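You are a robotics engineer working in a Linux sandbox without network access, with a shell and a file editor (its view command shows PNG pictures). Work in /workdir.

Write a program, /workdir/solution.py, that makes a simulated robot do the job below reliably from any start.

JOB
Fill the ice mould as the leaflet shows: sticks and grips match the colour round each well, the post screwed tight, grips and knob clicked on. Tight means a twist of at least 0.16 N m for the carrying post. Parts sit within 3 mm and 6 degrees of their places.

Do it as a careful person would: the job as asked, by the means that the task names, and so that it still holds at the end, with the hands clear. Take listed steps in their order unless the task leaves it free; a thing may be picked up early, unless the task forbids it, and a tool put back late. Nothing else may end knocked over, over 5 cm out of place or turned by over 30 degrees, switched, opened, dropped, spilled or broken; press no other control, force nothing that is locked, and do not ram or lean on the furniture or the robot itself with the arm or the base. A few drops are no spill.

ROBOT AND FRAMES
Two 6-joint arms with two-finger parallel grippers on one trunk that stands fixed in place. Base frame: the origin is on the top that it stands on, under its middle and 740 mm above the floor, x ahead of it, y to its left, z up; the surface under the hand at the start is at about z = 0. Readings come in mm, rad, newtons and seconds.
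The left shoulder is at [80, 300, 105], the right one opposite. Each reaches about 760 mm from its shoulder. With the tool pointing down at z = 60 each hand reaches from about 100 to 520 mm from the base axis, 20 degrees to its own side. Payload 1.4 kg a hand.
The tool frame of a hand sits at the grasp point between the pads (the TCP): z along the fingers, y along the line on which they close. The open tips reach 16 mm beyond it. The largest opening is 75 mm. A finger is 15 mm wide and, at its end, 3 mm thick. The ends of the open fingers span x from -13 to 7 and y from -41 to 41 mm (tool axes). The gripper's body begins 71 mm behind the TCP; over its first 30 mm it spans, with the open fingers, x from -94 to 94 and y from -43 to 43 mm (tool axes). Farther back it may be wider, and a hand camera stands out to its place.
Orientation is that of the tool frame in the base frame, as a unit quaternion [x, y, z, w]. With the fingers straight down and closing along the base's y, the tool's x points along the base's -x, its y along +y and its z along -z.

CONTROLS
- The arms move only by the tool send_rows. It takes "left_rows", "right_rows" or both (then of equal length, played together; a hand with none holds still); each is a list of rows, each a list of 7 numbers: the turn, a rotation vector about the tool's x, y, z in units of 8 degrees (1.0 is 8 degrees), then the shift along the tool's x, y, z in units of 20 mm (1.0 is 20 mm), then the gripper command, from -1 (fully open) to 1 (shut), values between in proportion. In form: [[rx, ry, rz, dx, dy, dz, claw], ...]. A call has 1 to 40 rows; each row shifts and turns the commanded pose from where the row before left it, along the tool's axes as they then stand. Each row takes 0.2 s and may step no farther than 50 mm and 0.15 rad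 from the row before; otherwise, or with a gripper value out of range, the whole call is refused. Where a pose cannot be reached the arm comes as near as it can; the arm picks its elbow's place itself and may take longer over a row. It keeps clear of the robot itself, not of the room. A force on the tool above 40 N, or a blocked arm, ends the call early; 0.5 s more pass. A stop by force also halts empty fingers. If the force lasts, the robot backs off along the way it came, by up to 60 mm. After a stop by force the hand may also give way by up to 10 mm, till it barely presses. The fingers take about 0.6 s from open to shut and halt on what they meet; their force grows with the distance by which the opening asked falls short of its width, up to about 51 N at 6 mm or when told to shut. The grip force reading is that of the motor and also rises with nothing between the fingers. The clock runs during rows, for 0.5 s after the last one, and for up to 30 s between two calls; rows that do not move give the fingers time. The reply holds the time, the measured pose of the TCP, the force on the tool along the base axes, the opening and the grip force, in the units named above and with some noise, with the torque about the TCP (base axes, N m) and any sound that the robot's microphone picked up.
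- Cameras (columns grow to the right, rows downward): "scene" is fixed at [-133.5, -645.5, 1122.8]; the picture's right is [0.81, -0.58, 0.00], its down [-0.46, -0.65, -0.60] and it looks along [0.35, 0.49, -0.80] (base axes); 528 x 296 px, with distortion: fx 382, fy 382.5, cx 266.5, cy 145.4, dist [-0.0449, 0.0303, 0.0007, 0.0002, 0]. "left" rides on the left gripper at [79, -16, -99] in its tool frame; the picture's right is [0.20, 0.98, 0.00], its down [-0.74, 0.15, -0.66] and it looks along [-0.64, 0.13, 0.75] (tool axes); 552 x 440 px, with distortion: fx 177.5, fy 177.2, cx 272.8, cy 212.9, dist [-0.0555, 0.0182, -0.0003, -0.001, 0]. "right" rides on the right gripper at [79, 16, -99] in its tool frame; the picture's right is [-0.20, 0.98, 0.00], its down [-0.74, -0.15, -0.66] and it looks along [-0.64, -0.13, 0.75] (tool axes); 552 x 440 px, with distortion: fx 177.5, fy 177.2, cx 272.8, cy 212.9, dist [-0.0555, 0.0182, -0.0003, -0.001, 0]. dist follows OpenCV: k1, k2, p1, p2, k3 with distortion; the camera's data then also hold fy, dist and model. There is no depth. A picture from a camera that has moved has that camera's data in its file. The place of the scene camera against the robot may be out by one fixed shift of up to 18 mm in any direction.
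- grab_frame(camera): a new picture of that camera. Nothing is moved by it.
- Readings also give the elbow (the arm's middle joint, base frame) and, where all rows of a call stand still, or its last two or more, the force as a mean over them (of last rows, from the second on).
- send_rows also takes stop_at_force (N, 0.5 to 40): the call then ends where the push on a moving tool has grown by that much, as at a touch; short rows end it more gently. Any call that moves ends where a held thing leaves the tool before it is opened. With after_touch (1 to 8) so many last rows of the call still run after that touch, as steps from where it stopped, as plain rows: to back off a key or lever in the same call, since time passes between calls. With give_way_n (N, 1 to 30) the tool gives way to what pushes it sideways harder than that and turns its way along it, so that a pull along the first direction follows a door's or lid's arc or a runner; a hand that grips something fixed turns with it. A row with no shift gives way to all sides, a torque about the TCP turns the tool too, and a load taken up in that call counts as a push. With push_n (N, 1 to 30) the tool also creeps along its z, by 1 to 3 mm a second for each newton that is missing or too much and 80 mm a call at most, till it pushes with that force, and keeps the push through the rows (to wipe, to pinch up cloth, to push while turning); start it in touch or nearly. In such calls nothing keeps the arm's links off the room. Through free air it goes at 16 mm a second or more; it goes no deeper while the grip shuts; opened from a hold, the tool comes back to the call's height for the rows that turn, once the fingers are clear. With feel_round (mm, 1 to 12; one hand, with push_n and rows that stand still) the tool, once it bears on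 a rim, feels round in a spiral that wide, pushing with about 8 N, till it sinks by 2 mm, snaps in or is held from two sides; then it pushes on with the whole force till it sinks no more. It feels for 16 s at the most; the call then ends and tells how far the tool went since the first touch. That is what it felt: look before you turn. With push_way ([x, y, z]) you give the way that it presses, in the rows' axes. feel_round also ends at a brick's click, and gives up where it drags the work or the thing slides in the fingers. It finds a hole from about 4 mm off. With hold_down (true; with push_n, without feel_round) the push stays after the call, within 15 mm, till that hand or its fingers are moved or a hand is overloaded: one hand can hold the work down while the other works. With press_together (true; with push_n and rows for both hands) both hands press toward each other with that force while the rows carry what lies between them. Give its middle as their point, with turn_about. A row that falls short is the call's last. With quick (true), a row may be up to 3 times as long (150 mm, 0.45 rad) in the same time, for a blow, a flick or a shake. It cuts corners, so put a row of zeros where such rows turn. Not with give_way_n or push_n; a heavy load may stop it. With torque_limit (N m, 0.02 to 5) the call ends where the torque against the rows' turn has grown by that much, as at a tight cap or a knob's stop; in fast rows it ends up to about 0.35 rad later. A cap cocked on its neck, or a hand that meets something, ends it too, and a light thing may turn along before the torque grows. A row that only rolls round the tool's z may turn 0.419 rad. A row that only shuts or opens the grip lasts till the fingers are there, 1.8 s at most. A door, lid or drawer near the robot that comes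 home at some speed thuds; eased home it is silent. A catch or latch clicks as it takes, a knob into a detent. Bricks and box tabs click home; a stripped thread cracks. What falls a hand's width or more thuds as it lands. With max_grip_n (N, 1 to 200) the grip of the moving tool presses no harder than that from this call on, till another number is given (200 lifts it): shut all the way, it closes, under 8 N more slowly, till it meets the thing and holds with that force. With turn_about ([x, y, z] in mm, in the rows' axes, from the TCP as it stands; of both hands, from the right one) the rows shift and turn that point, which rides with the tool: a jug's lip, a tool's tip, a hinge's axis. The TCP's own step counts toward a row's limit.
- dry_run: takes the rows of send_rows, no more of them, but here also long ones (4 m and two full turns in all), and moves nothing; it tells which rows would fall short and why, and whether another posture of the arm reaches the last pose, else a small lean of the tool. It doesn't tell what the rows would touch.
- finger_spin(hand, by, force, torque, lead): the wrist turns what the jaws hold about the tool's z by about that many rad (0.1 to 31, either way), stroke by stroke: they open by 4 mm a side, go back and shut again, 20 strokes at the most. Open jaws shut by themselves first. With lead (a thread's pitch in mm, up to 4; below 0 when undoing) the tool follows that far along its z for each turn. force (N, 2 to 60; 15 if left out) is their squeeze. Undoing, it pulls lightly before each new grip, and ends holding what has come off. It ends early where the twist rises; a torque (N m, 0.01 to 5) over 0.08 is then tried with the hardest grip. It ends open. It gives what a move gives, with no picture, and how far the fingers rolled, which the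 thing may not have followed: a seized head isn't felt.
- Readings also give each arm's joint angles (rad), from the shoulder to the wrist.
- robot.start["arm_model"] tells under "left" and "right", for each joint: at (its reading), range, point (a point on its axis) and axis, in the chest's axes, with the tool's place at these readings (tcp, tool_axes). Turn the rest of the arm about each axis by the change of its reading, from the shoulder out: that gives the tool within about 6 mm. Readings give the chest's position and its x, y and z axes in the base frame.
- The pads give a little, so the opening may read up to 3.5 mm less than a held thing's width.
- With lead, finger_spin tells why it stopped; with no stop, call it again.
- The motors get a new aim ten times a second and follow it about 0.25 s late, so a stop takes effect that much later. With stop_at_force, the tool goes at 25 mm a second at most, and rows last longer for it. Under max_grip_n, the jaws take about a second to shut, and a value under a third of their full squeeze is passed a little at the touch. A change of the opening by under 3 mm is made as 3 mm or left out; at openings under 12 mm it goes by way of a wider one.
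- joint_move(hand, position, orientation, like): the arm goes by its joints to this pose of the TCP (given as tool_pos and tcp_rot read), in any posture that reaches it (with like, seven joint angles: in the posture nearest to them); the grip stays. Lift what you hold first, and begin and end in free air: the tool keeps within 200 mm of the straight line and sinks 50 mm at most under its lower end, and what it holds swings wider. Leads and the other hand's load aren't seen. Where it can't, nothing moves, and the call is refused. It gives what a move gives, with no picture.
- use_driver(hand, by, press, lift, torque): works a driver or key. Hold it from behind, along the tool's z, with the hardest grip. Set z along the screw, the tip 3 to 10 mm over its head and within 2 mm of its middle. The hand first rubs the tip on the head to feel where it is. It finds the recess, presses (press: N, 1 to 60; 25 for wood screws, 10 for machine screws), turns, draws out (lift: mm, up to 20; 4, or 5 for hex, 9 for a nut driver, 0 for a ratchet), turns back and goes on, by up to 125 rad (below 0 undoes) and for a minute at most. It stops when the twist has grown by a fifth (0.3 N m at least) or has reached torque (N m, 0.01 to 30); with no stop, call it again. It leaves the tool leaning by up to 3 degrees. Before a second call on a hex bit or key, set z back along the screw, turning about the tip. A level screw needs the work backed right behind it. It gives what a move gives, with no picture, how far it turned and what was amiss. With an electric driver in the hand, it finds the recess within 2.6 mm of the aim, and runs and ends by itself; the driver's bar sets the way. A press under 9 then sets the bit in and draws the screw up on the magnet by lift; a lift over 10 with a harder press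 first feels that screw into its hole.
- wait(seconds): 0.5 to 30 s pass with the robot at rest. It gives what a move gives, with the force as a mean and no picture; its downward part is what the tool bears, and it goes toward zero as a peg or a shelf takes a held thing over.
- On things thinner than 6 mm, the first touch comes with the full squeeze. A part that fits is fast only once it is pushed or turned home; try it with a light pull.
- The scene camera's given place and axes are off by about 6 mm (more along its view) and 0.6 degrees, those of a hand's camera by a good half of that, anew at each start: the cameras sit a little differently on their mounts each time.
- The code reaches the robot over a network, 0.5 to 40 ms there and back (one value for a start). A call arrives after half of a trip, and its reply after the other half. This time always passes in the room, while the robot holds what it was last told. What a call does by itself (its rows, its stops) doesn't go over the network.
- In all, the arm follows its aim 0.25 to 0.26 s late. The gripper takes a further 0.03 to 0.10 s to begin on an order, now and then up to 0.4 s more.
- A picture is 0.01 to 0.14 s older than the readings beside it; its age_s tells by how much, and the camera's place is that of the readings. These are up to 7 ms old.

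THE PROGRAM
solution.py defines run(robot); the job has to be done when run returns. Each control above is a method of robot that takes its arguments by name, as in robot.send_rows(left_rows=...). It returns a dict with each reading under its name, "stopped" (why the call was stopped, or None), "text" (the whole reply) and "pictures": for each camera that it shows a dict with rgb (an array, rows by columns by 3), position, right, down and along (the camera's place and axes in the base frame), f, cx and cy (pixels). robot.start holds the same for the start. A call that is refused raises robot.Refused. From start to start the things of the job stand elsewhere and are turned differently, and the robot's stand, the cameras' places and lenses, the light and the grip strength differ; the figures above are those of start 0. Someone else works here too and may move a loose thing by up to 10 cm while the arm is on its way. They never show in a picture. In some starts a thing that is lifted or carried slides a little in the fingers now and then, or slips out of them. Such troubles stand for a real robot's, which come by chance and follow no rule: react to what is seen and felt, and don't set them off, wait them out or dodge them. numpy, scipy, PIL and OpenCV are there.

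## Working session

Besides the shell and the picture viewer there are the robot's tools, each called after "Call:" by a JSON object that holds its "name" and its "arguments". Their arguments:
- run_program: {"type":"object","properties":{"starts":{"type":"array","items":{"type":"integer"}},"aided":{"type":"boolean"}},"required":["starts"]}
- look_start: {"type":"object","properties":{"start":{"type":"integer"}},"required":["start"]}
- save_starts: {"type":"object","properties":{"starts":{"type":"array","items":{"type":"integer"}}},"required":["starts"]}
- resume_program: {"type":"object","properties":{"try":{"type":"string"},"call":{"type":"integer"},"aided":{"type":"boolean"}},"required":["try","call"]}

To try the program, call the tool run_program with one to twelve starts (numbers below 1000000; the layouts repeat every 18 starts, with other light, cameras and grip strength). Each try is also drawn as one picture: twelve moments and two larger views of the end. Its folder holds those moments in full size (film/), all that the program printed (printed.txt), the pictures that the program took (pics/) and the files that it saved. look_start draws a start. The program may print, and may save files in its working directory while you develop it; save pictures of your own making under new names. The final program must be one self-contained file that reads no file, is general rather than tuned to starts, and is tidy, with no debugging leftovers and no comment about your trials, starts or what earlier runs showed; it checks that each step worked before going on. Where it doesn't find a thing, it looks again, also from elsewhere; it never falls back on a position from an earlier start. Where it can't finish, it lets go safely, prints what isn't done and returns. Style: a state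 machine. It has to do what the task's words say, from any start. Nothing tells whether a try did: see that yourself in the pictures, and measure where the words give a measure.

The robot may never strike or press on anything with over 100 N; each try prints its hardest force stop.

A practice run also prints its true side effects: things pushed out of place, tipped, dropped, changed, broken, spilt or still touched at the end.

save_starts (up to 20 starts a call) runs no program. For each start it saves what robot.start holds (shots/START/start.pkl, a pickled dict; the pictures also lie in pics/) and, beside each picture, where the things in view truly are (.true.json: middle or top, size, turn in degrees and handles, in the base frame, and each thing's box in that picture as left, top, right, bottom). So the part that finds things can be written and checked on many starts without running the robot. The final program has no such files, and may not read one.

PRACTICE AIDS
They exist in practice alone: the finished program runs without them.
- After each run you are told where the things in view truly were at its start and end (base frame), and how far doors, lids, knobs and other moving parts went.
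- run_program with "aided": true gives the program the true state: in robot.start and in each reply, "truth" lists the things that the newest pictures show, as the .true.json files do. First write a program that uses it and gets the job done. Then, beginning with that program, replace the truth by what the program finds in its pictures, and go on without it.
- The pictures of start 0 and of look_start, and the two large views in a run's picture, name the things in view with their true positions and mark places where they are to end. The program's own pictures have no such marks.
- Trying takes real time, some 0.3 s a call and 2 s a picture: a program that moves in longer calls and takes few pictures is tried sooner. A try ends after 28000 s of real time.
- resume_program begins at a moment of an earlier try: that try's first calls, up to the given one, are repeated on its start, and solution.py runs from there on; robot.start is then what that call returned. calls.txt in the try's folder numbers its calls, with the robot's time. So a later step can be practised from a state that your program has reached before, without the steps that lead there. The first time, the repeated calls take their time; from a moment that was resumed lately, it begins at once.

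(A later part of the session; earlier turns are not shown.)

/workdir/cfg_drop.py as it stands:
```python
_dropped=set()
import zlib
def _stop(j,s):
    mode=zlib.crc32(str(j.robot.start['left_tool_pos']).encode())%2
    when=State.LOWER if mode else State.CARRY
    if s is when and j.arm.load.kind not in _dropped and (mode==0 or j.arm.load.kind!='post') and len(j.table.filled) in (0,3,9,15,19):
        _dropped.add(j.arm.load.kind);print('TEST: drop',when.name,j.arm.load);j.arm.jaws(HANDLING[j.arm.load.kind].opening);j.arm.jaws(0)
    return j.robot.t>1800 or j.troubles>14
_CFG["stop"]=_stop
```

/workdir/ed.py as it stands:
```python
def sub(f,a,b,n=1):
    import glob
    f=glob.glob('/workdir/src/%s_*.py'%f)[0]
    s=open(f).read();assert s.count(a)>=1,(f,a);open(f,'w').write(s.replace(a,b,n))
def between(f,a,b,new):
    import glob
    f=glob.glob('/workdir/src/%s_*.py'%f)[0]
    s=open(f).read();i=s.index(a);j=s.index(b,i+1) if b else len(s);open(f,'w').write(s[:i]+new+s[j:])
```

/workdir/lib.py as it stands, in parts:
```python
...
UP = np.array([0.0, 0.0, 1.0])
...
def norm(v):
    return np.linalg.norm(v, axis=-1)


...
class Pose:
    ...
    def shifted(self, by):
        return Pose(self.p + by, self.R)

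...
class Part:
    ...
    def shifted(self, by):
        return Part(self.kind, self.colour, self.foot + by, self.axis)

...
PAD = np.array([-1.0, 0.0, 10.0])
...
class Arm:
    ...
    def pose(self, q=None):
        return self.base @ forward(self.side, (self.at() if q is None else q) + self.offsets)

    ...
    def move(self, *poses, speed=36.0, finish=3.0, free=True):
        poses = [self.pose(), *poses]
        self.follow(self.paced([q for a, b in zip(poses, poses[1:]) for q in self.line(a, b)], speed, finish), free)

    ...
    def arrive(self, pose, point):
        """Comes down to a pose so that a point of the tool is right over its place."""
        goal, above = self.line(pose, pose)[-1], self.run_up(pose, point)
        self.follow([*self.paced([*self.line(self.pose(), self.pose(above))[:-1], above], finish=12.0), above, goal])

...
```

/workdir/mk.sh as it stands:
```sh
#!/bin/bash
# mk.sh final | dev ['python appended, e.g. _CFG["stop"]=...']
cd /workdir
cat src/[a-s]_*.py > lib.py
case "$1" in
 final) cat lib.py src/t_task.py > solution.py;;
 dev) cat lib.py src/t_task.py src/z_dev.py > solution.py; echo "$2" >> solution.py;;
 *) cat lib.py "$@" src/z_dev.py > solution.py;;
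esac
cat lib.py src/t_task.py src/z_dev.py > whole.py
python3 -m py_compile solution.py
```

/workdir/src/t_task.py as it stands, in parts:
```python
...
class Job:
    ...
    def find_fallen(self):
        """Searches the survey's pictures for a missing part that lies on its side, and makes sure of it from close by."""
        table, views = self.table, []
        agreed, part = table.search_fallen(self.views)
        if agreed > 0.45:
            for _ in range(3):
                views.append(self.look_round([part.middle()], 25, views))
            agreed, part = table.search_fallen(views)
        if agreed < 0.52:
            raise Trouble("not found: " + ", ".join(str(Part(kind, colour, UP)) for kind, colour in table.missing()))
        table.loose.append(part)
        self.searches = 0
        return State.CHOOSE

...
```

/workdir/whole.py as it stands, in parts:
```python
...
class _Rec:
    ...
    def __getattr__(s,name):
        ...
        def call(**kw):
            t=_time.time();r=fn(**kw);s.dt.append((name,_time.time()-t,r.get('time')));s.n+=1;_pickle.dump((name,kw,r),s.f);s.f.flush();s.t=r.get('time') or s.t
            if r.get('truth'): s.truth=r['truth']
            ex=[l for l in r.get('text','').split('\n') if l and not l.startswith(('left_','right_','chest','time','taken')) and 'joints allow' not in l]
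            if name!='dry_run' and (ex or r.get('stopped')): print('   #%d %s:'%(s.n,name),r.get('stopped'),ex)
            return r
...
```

View /workdir/runs/039_start68/film.png

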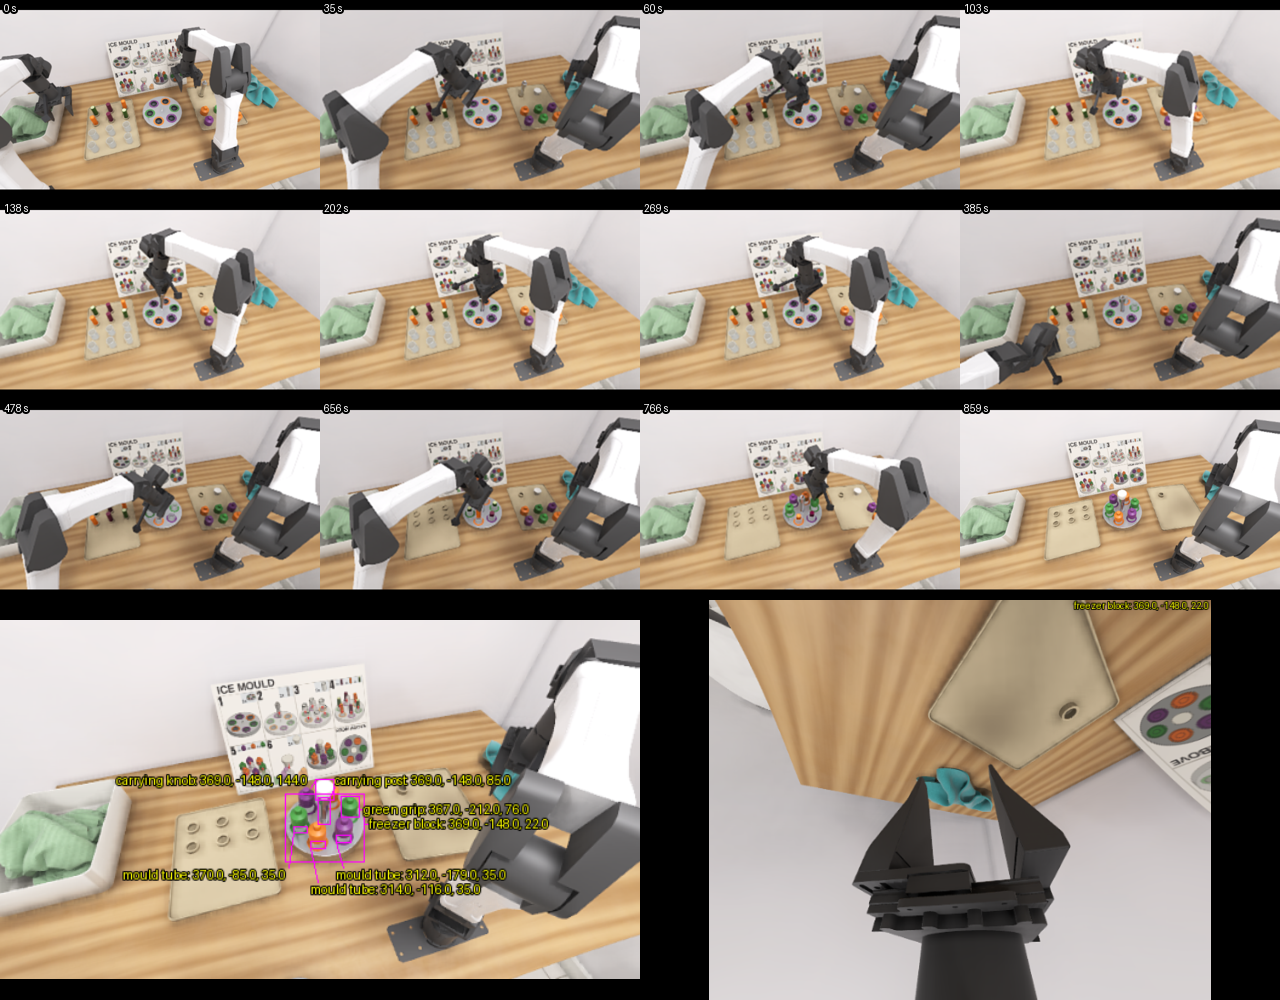

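```bash
cd /workdir && export OMP_NUM_THREADS=1 && python - <<'E'
from ed import *
sub('t','''        for _ in range(3):
            arm.move(grasp.shifted(18 * UP), grasp)
            if norm(arm.pose()(PAD) - grasp(PAD)) < 2.8:
''','''        arm.move(grasp.shifted(18 * UP))
        for _ in range(4):
            arm.arrive(grasp, PAD)
            if norm(arm.pose()(PAD) - grasp(PAD)) < 2.8:
''')
sub('z',"'chest','time','taken'","'chest','time','taken','head'")
E
./mk.sh dev "$(cat cfg_drop.py)"; python mock.py 2 | head -1
```

```text
The mould is filled.
```

Call:
{"name": "run_program", "arguments": {"starts": [78,79,80,81,82,83], "aided": true}}

```text
start 78: the program ran to its end; ended at 899 s after 701 calls; force stops 0; side effects: none; picture: runs/040_start78/film.png
truly, at the start (base frame, mm): freezer block middle [352.0, 12.0, 22.0], turned -87.0 degrees; mould tube middle [262.0, 335.0, 29.0], turned -90.0 degrees; cucumber stick middle [397.0, 185.0, 34.0], turned -90.0 degrees; mould tube middle [262.0, 260.0, 29.0], turned -90.0 degrees; carrot stick middle [397.0, 335.0, 34.0], turned -90.0 degrees; mould tube middle [262.0, 185.0, 29.0], turned -90.0 degrees; beetroot stick middle [457.0, 260.0, 34.0], turned -90.0 degrees; mould tube middle [322.0, 335.0, 29.0], turned -90.0 degrees; cucumber stick middle [457.0, 335.0, 34.0], turned -90.0 degrees; mould tube middle [322.0, 260.0, 29.0], turned -90.0 degrees; carrot stick middle [457.0, 185.0, 34.0], turned -90.0 degrees; mould tube middle [322.0, 185.0, 29.0], turned -90.0 degrees; beetroot stick middle [397.0, 260.0, 34.0], turned -90.0 degrees; carrying post middle [419.0, -197.0, 61.0], turned -83.0 degrees; carrying knob middle [431.0, -291.0, 20.0], turned -83.0 degrees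; green grip middle [306.0, -262.0, 29.0], turned -83.0 degrees
truly, at the end (base frame, mm): freezer block middle [352.0, 12.0, 22.0], turned -87.0 degrees; mould tube middle [409.0, -17.0, 35.0], turned -152.0 degrees; cucumber stick middle [357.0, -52.0, 44.0], turned -126.0 degrees; mould tube middle [355.0, -52.0, 35.0], turned -150.0 degrees; mould tube middle [406.0, 47.0, 35.0], turned -44.0 degrees; beetroot stick middle [299.0, -23.0, 44.0], turned -139.0 degrees; mould tube middle [298.0, -23.0, 35.0], turned 135.0 degrees; cucumber stick middle [350.0, 75.0, 44.0], turned -131.0 degrees; mould tube middle [349.0, 76.0, 35.0], turned -22.0 degrees; carrot stick middle [297.0, 41.0, 44.0], turned -43.0 degrees; mould tube middle [296.0, 41.0, 35.0], turned -107.0 degrees; beetroot stick middle [407.0, 47.0, 44.0], turned -154.0 degrees; carrying post middle [352.0, 12.0, 85.0], turned -45.0 degrees; carrying knob middle [352.0, 12.0, 144.0], turned -42.0 degrees; green grip middle [355.0, -52.0, 76.0], turned -51.0 degrees; orange grip middle [409.0, -17.0, 76.0], turned -11.0 degrees
TEST: drop LOWER tube
LOWER: the tube has left the fingers
TEST: drop LOWER purple stick
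LOWER: the purple stick has left the fingers
ALIGN: the purple stick has slid in the fingers
CENTRE: the fingers missed the green stick
TEST: drop LOWER orange grip
LOWER: the orange grip has left the fingers
TEST: drop LOWER knob
LOWER: the knob has left the fingers
The mould is filled.
real 1397 s, cpu 54 s, 701 calls, sim 899 s

start 79: the program ran to its end; ended at 941 s after 754 calls; force stops 0; side effects: none; picture: runs/040_start79/film.png
truly, at the start (base frame, mm): freezer block middle [356.0, -84.0, 22.0], turned -86.0 degrees; mould tube middle [264.0, 246.0, 29.0], turned -93.0 degrees; cucumber stick middle [391.0, 90.0, 34.0], turned -93.0 degrees; mould tube middle [260.0, 171.0, 29.0], turned -93.0 degrees; carrot stick middle [398.0, 239.0, 34.0], turned -93.0 degrees; mould tube middle [256.0, 96.0, 29.0], turned -93.0 degrees; beetroot stick middle [455.0, 162.0, 34.0], turned -93.0 degrees; mould tube middle [323.0, 243.0, 29.0], turned -93.0 degrees; cucumber stick middle [458.0, 237.0, 34.0], turned -93.0 degrees; mould tube middle [320.0, 168.0, 29.0], turned -93.0 degrees; carrot stick middle [451.0, 87.0, 34.0], turned -93.0 degrees; mould tube middle [316.0, 93.0, 29.0], turned -93.0 degrees; beetroot stick middle [395.0, 165.0, 34.0], turned -93.0 degrees; carrying post middle [443.0, -292.0, 61.0], turned -93.0 degrees; carrying knob middle [438.0, -387.0, 20.0], turned -93.0 degrees; green grip middle [320.0, -336.0, 29.0], turned -93.0 degrees
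truly, at the end (base frame, mm): freezer block middle [356.0, -84.0, 22.0], turned -86.0 degrees; mould tube middle [360.0, -148.0, 35.0], turned -92.0 degrees; cucumber stick middle [361.0, -148.0, 44.0], turned -63.0 degrees; mould tube middle [408.0, -48.0, 35.0], turned 177.0 degrees; carrot stick middle [415.0, -112.0, 44.0], turned 177.0 degrees; mould tube middle [414.0, -111.0, 35.0], turned 166.0 degrees; beetroot stick middle [304.0, -120.0, 44.0], turned -132.0 degrees; mould tube middle [302.0, -120.0, 35.0], turned -82.0 degrees; cucumber stick middle [350.0, -21.0, 44.0], turned -134.0 degrees; mould tube middle [350.0, -20.0, 35.0], turned -121.0 degrees; carrot stick middle [299.0, -57.0, 44.0], turned -121.0 degrees; mould tube middle [298.0, -56.0, 35.0], turned -109.0 degrees; beetroot stick middle [409.0, -47.0, 44.0], turned -110.0 degrees; carrying post middle [356.0, -84.0, 85.0], turned -50.0 degrees; carrying knob middle [356.0, -84.0, 144.0], turned -30.0 degrees; green grip middle [360.0, -148.0, 76.0], turned -57.0 degrees
TEST: drop CARRY post
CARRY: the post has left the fingers
TEST: drop CARRY tube
CARRY: the tube has left the fingers
TEST: drop CARRY purple stick
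CARRY: the purple stick has left the fingers
TEST: drop CARRY orange grip
CARRY: the orange grip has left the fingers
TEST: drop CARRY knob
CARRY: the knob has left the fingers
The mould is filled.
real 1544 s, cpu 57 s, 754 calls, sim 941 s

start 80: the program ran to its end; ended at 1018 s after 803 calls; force stops 0; side effects: none; picture: runs/040_start80/film.png
truly, at the start (base frame, mm): freezer block middle [393.0, -128.0, 22.0], turned -89.0 degrees; mould tube middle [262.0, 185.0, 29.0], turned -90.0 degrees; cucumber stick middle [397.0, 35.0, 34.0], turned -90.0 degrees; carrot stick middle [397.0, 185.0, 34.0], turned -90.0 degrees; mould tube middle [262.0, 35.0, 29.0], turned -90.0 degrees; beetroot stick middle [457.0, 110.0, 34.0], turned -90.0 degrees; mould tube middle [322.0, 185.0, 29.0], turned -90.0 degrees; cucumber stick middle [457.0, 185.0, 34.0], turned -90.0 degrees; mould tube middle [322.0, 110.0, 29.0], turned -90.0 degrees; carrot stick middle [457.0, 35.0, 34.0], turned -90.0 degrees; beetroot stick middle [397.0, 110.0, 34.0], turned -90.0 degrees; carrying post middle [442.0, -358.0, 61.0], turned -86.0 degrees; carrying knob middle [448.0, -453.0, 20.0], turned -86.0 degrees; green grip middle [325.0, -416.0, 29.0], turned -86.0 degrees; orange grip middle [271.0, -495.0, 29.0], turned -86.0 degrees; purple grip middle [260.0, -345.0, 29.0], turned -86.0 degrees
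truly, at the end (base frame, mm): freezer block middle [393.0, -128.0, 22.0], turned -89.0 degrees; mould tube middle [448.0, -95.0, 35.0], turned -176.0 degrees; cucumber stick middle [392.0, -65.0, 44.0], turned -97.0 degrees; mould tube middle [339.0, -161.0, 35.0], turned -57.0 degrees; carrot stick middle [337.0, -97.0, 44.0], turned -129.0 degrees; mould tube middle [449.0, -158.0, 35.0], turned 173.0 degrees; beetroot stick middle [339.0, -162.0, 44.0], turned -127.0 degrees; mould tube middle [391.0, -64.0, 35.0], turned -125.0 degrees; cucumber stick middle [394.0, -192.0, 44.0], turned -122.0 degrees; mould tube middle [337.0, -97.0, 35.0], turned -111.0 degrees; carrot stick middle [450.0, -157.0, 44.0], turned -76.0 degrees; mould tube middle [395.0, -192.0, 35.0], turned 166.0 degrees; beetroot stick middle [447.0, -96.0, 44.0], turned -93.0 degrees; carrying post middle [393.0, -128.0, 85.0], turned -28.0 degrees; carrying knob middle [393.0, -128.0, 144.0], turned -24.0 degrees; green grip middle [395.0, -192.0, 76.0], turned -45.0 degrees
TEST: drop CARRY post
CARRY: the post has left the fingers
TEST: drop CARRY tube
CARRY: the tube has left the fingers
TEST: drop CARRY purple stick
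CARRY: the purple stick has left the fingers
TEST: drop CARRY green grip
CARRY: the green grip has left the fingers
TEST: drop CARRY knob
CARRY: the knob has left the fingers
The mould is filled.
real 1687 s, cpu 64 s, 803 calls, sim 1018 s

start 81: the program ran to its end; ended at 959 s after 764 calls; force stops 0; side effects: none; picture: runs/040_start81/film.png
truly, at the start (base frame, mm): freezer block middle [305.0, -55.0, 22.0], turned -90.0 degrees; mould tube middle [209.0, 288.0, 29.0], turned -94.0 degrees; cucumber stick middle [334.0, 130.0, 34.0], turned -94.0 degrees; carrot stick middle [344.0, 279.0, 34.0], turned -94.0 degrees; mould tube middle [200.0, 138.0, 29.0], turned -94.0 degrees; beetroot stick middle [399.0, 201.0, 34.0], turned -94.0 degrees; mould tube middle [269.0, 284.0, 29.0], turned -94.0 degrees; cucumber stick middle [404.0, 276.0, 34.0], turned -94.0 degrees; mould tube middle [264.0, 209.0, 29.0], turned -94.0 degrees; carrot stick middle [394.0, 126.0, 34.0], turned -94.0 degrees; beetroot stick middle [339.0, 205.0, 34.0], turned -94.0 degrees; carrying post middle [402.0, -268.0, 61.0], turned -88.0 degrees; carrying knob middle [404.0, -363.0, 20.0], turned -88.0 degrees; green grip middle [283.0, -321.0, 29.0], turned -88.0 degrees; orange grip middle [225.0, -398.0, 29.0], turned -88.0 degrees; purple grip middle [221.0, -248.0, 29.0], turned -88.0 degrees
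truly, at the end (base frame, mm): freezer block middle [305.0, -55.0, 22.0], turned -90.0 degrees; mould tube middle [360.0, -88.0, 35.0], turned -170.0 degrees; cucumber stick middle [305.0, -118.0, 44.0], turned -76.0 degrees; mould tube middle [305.0, -119.0, 35.0], turned -156.0 degrees; carrot stick middle [361.0, -87.0, 44.0], turned -110.0 degrees; mould tube middle [250.0, -86.0, 35.0], turned -65.0 degrees; beetroot stick middle [249.0, -87.0, 44.0], turned -139.0 degrees; mould tube middle [360.0, -23.0, 35.0], turned 130.0 degrees; cucumber stick middle [307.0, 10.0, 44.0], turned -142.0 degrees; mould tube middle [305.0, 9.0, 35.0], turned -133.0 degrees; carrot stick middle [250.0, -23.0, 44.0], turned -128.0 degrees; mould tube middle [249.0, -22.0, 35.0], turned -110.0 degrees; beetroot stick middle [359.0, -23.0, 44.0], turned -115.0 degrees; carrying post middle [305.0, -55.0, 85.0], turned -26.0 degrees; carrying knob middle [305.0, -55.0, 144.0], turned -20.0 degrees; green grip middle [305.0, -119.0, 76.0], turned -47.0 degrees
TEST: drop CARRY post
CARRY: the post has left the fingers
TEST: drop CARRY tube
CARRY: the tube has left the fingers
TEST: drop CARRY purple stick
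CARRY: the purple stick has left the fingers
TEST: drop CARRY orange grip
CARRY: the orange grip has left the fingers
TEST: drop CARRY knob
CARRY: the knob has left the fingers
The mould is filled.
real 1550 s, cpu 61 s, 764 calls, sim 959 s

start 82: the program ran to its end; ended at 868 s after 719 calls; force stops 0; side effects: none; picture: runs/040_start82/film.png
truly, at the start (base frame, mm): freezer block middle [301.0, 11.0, 22.0], turned -97.0 degrees; mould tube middle [212.0, 335.0, 29.0], turned -90.0 degrees; cucumber stick middle [347.0, 185.0, 34.0], turned -90.0 degrees; mould tube middle [212.0, 260.0, 29.0], turned -90.0 degrees; carrot stick middle [347.0, 335.0, 34.0], turned -90.0 degrees; mould tube middle [212.0, 185.0, 29.0], turned -90.0 degrees; beetroot stick middle [407.0, 260.0, 34.0], turned -90.0 degrees; mould tube middle [272.0, 335.0, 29.0], turned -90.0 degrees; cucumber stick middle [407.0, 335.0, 34.0], turned -90.0 degrees; mould tube middle [272.0, 260.0, 29.0], turned -90.0 degrees; carrot stick middle [407.0, 185.0, 34.0], turned -90.0 degrees; mould tube middle [272.0, 185.0, 29.0], turned -90.0 degrees; beetroot stick middle [347.0, 260.0, 34.0], turned -90.0 degrees; carrying post middle [389.0, -223.0, 61.0], turned -83.0 degrees; carrying knob middle [400.0, -318.0, 20.0], turned -83.0 degrees; green grip middle [276.0, -287.0, 29.0], turned -83.0 degrees
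truly, at the end (base frame, mm): freezer block middle [301.0, 11.0, 22.0], turned -97.0 degrees; mould tube middle [352.0, -28.0, 35.0], turned 168.0 degrees; cucumber stick middle [293.0, -53.0, 44.0], turned -131.0 degrees; mould tube middle [293.0, -53.0, 35.0], turned 180.0 degrees; carrot stick middle [354.0, -29.0, 44.0], turned -159.0 degrees; mould tube middle [360.0, 35.0, 35.0], turned -66.0 degrees; beetroot stick middle [243.0, -15.0, 44.0], turned -146.0 degrees; mould tube middle [242.0, -14.0, 35.0], turned 127.0 degrees; cucumber stick middle [310.0, 74.0, 44.0], turned -130.0 degrees; mould tube middle [309.0, 74.0, 35.0], turned -38.0 degrees; carrot stick middle [252.0, 48.0, 44.0], turned -122.0 degrees; mould tube middle [251.0, 50.0, 35.0], turned -105.0 degrees; beetroot stick middle [362.0, 36.0, 44.0], turned -141.0 degrees; carrying post middle [301.0, 11.0, 85.0], turned -35.0 degrees; carrying knob middle [301.0, 11.0, 144.0], turned -26.0 degrees; green grip middle [293.0, -53.0, 76.0], turned -25.0 degrees
TEST: drop LOWER tube
LOWER: the tube has left the fingers
TEST: drop LOWER purple stick
LOWER: the purple stick has left the fingers
TEST: drop LOWER orange grip
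LOWER: the orange grip has left the fingers
TEST: drop LOWER knob
LOWER: the knob has left the fingers
The mould is filled.
real 1464 s, cpu 55 s, 719 calls, sim 868 s

start 83: the program ran to its end; ended at 929 s after 743 calls; force stops 0; side effects: none; picture: runs/040_start83/film.png
truly, at the start (base frame, mm): freezer block middle [313.0, -59.0, 22.0], turned -84.0 degrees; mould tube middle [212.0, 285.0, 29.0], turned -90.0 degrees; cucumber stick middle [347.0, 135.0, 34.0], turned -90.0 degrees; mould tube middle [212.0, 210.0, 29.0], turned -90.0 degrees; carrot stick middle [347.0, 285.0, 34.0], turned -90.0 degrees; mould tube middle [212.0, 135.0, 29.0], turned -90.0 degrees; beetroot stick middle [407.0, 210.0, 34.0], turned -90.0 degrees; mould tube middle [272.0, 285.0, 29.0], turned -90.0 degrees; cucumber stick middle [407.0, 285.0, 34.0], turned -90.0 degrees; mould tube middle [272.0, 210.0, 29.0], turned -90.0 degrees; carrot stick middle [407.0, 135.0, 34.0], turned -90.0 degrees; mould tube middle [272.0, 135.0, 29.0], turned -90.0 degrees; beetroot stick middle [347.0, 210.0, 34.0], turned -90.0 degrees; carrying post middle [391.0, -266.0, 61.0], turned -89.0 degrees; carrying knob middle [393.0, -361.0, 20.0], turned -89.0 degrees; green grip middle [272.0, -318.0, 29.0], turned -89.0 degrees
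truly, at the end (base frame, mm): freezer block middle [313.0, -59.0, 22.0], turned -84.0 degrees; mould tube middle [320.0, -124.0, 35.0], turned -179.0 degrees; cucumber stick middle [322.0, -124.0, 44.0], turned -124.0 degrees; mould tube middle [372.0, -85.0, 35.0], turned -92.0 degrees; carrot stick middle [373.0, -85.0, 44.0], turned -135.0 degrees; mould tube middle [364.0, -21.0, 35.0], turned -32.0 degrees; beetroot stick middle [364.0, -20.0, 44.0], turned -123.0 degrees; mould tube middle [261.0, -97.0, 35.0], turned -93.0 degrees; cucumber stick middle [306.0, 4.0, 44.0], turned -135.0 degrees; mould tube middle [254.0, -34.0, 35.0], turned -107.0 degrees; carrot stick middle [254.0, -34.0, 44.0], turned -122.0 degrees; mould tube middle [306.0, 4.0, 35.0], turned -137.0 degrees; beetroot stick middle [263.0, -98.0, 44.0], turned -136.0 degrees; carrying post middle [313.0, -59.0, 85.0], turned -50.0 degrees; carrying knob middle [313.0, -59.0, 144.0], turned -34.0 degrees; green grip middle [320.0, -124.0, 76.0], turned -36.0 degrees
TEST: drop LOWER tube
LOWER: the tube has left the fingers
TEST: drop LOWER purple stick
LOWER: the purple stick has left the fingers
TEST: drop LOWER orange grip
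LOWER: the orange grip has left the fingers
TEST: drop LOWER knob
LOWER: the knob has left the fingers
The mould is filled.
real 1586 s, cpu 60 s, 743 calls, sim 929 s
```

```bash
cd /workdir && cp -r src src_040 && ls && cat mk.sh && wc -l src/*.py && ls runs | tail -8 && grep -n -i -B12 -A6 "missed" runs/040_start78*/log.txt | cut -c1-220 | head -60
```

```text
__pycache__
c1.py
c10.py
c11.py
c12.py
c13.py
c2.py
c3.py
c4.py
c5.py
c6.py
c7.py
c8.py
c9.py
c9g.py
cal8.pkl
cfg_drop.py
d1.py
d10.py
d2.py
d3.py
d4.py
d5.py
d6.py
d7.py
d8.py
d9.py
devlib.py
e1.py
e10.py
e11.py
e12.py
e13.py
e14.py
e15.py
e2.py
e3.py
e4.py
e5.py
e6.py
e7.py
e8.py
e9.py
e_1.py
ed.py
ed1.py
f1.py
fing.pkl
g1.py
g2.py
g3.py
g4.py
g5.py
g6.py
g7.py
g8.py
g9.py
h1.pkl
h1.py
h2.py
h3.pkl
h3.py
h4.py
h5.py
h6.py
h7.py
j1.pkl
j1.py
j2.py
j3.npy
j3.py
j4.pkl
j4.py
j5.py
j6.py
j7.py
j8.py
j9.py
k1.py
k2.py
k3.py
k4.py
kin.py
kin0.py
lg.sh
lib.py
m1.py
m1.txt
m2.py
m2.txt
mk.sh
mock.py
mont.py
off.py
p1.py
p2.py
p3.py
p4.py
p5.py
pics
plot.py
poses5.pkl
poses7.pkl
q1.py
q_body.py
q_cen.py
q_ck.py
q_col.py
q_end.py
q_fall.py
q_fb.py
q_feas.py
q_fold.py
q_fp.py
q_grip.py
q_hand.py
q_hand2.py
q_hand3.py
q_later.py
q_ly.py
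q_r.py
q_r2.py
q_rel.py
q_ring.py
q_shown.py
q_slip.py
q_so.py
q_so2.py
q_so3.py
q_so4.py
q_st.py
q_stud.py
q_t.py
q_vp.py
r1.py
r2.py
r3.py
runs
s1.py
s2.py
shots
show.py
sol_023.py
solution.py
src
src_020
src_022
src_023
src_024
src_035
src_037
src_038
src_039
src_040
src_v0
start0
v1.py
v2.py
v3.py
v4.py
v5.py
v6.py
v7.py
ver.py
view
vis0.py
whole.py
x_cal.py
x_han.py
#!/bin/bash
# mk.sh final | dev ['python appended, e.g. _CFG["stop"]=...']
cd /workdir
cat src/[a-s]_*.py > lib.py
case "$1" in
 final) cat lib.py src/t_task.py > solution.py;;
 dev) cat lib.py src/t_task.py src/z_dev.py > solution.py; echo "$2" >> solution.py;;
 *) cat lib.py "$@" src/z_dev.py > solution.py;;
esac
cat lib.py src/t_task.py src/z_dev.py > whole.py
python3 -m py_compile solution.py
   152 src/a_geom.py
   179 src/b_vision.py
   364 src/c_parts.py
    70 src/d_hand.py
   271 src/e_arm.py
   203 src/f_plan.py
   247 src/g_table.py
   545 src/t_task.py
   129 src/z_dev.py
  2160 total
039_start76
039_start77
040_start78
040_start79
040_start80
040_start81
040_start82
040_start83
458-      #463 follow* err [-0.52  0.    0.18] rot 2 F [0.5 1.4 4.1] T [ 0.03  0.15 -0.08] gap 19.6
459-#463 t=638 RELEASE 
460-      #464 jaws (36,) gap 35.6 moved [-0.07 -0.42 -0.06] F [1.2 0.4 3.8] T [ 0.    0.14 -0.12]
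461-      #465 follow* err [-1.05  0.41  0.88] rot 2 F [ 0.5  0.2 -4. ] T [-0.06 -0.06 -0.04] gap 35.6
462-#465 t=640 CHECK 
463-      #466 sight dblock [ 0.61 -0.18  0.04] tilt [ 1. -0.] 
464-      fit[check] green stick shown 1.00 agreed 0.82 moved [ 0.62 -1.44  0.35]
465-      TRUE cucumber stick [ 1.35 -0.61 -1.06] z 14.0 tilt 0
466-#466 t=640 CENTRE 
467-      fit[centre] green stick shown 1.00 agreed 0.81 moved [ 0.93 -1.64 -0.  ]
468-      #469 sight dblock [ 0.43  0.63 -0.49] tilt [ 2. -0.] 
469-      #472 jaws (0,) gap 31.3 moved [-0.03 -0.17 -0.06] F [-0.3 -1.8  3.7] T [ 0.17  0.02 -0.03]
470:CENTRE: the fingers missed the green stick
471-#472 t=646 RECOVER 
472-      #473 jaws (39.3,) gap 39.2 moved [ 0.02  0.   -0.14] F [-0.9 -0.2  3.7] T [0.16 0.03 0.01]
473-      #474 follow* err [-0.13 -0.29  0.43] rot 0 F [-0.5 -0.2 -4. ] T [-0.04 -0.11 -0.01] gap 39.2
474-      #475 jaws (40,) gap 39.2 moved [-0.06  0.57  0.07] F [-0.5  0.6 -4.3] T [-0.05 -0.14 -0.01]
475-#475 t=650 CHECK 
476-      #476 sight dblock [-0.49 -0.44 -0.19] tilt [ 1. -1.] 
```

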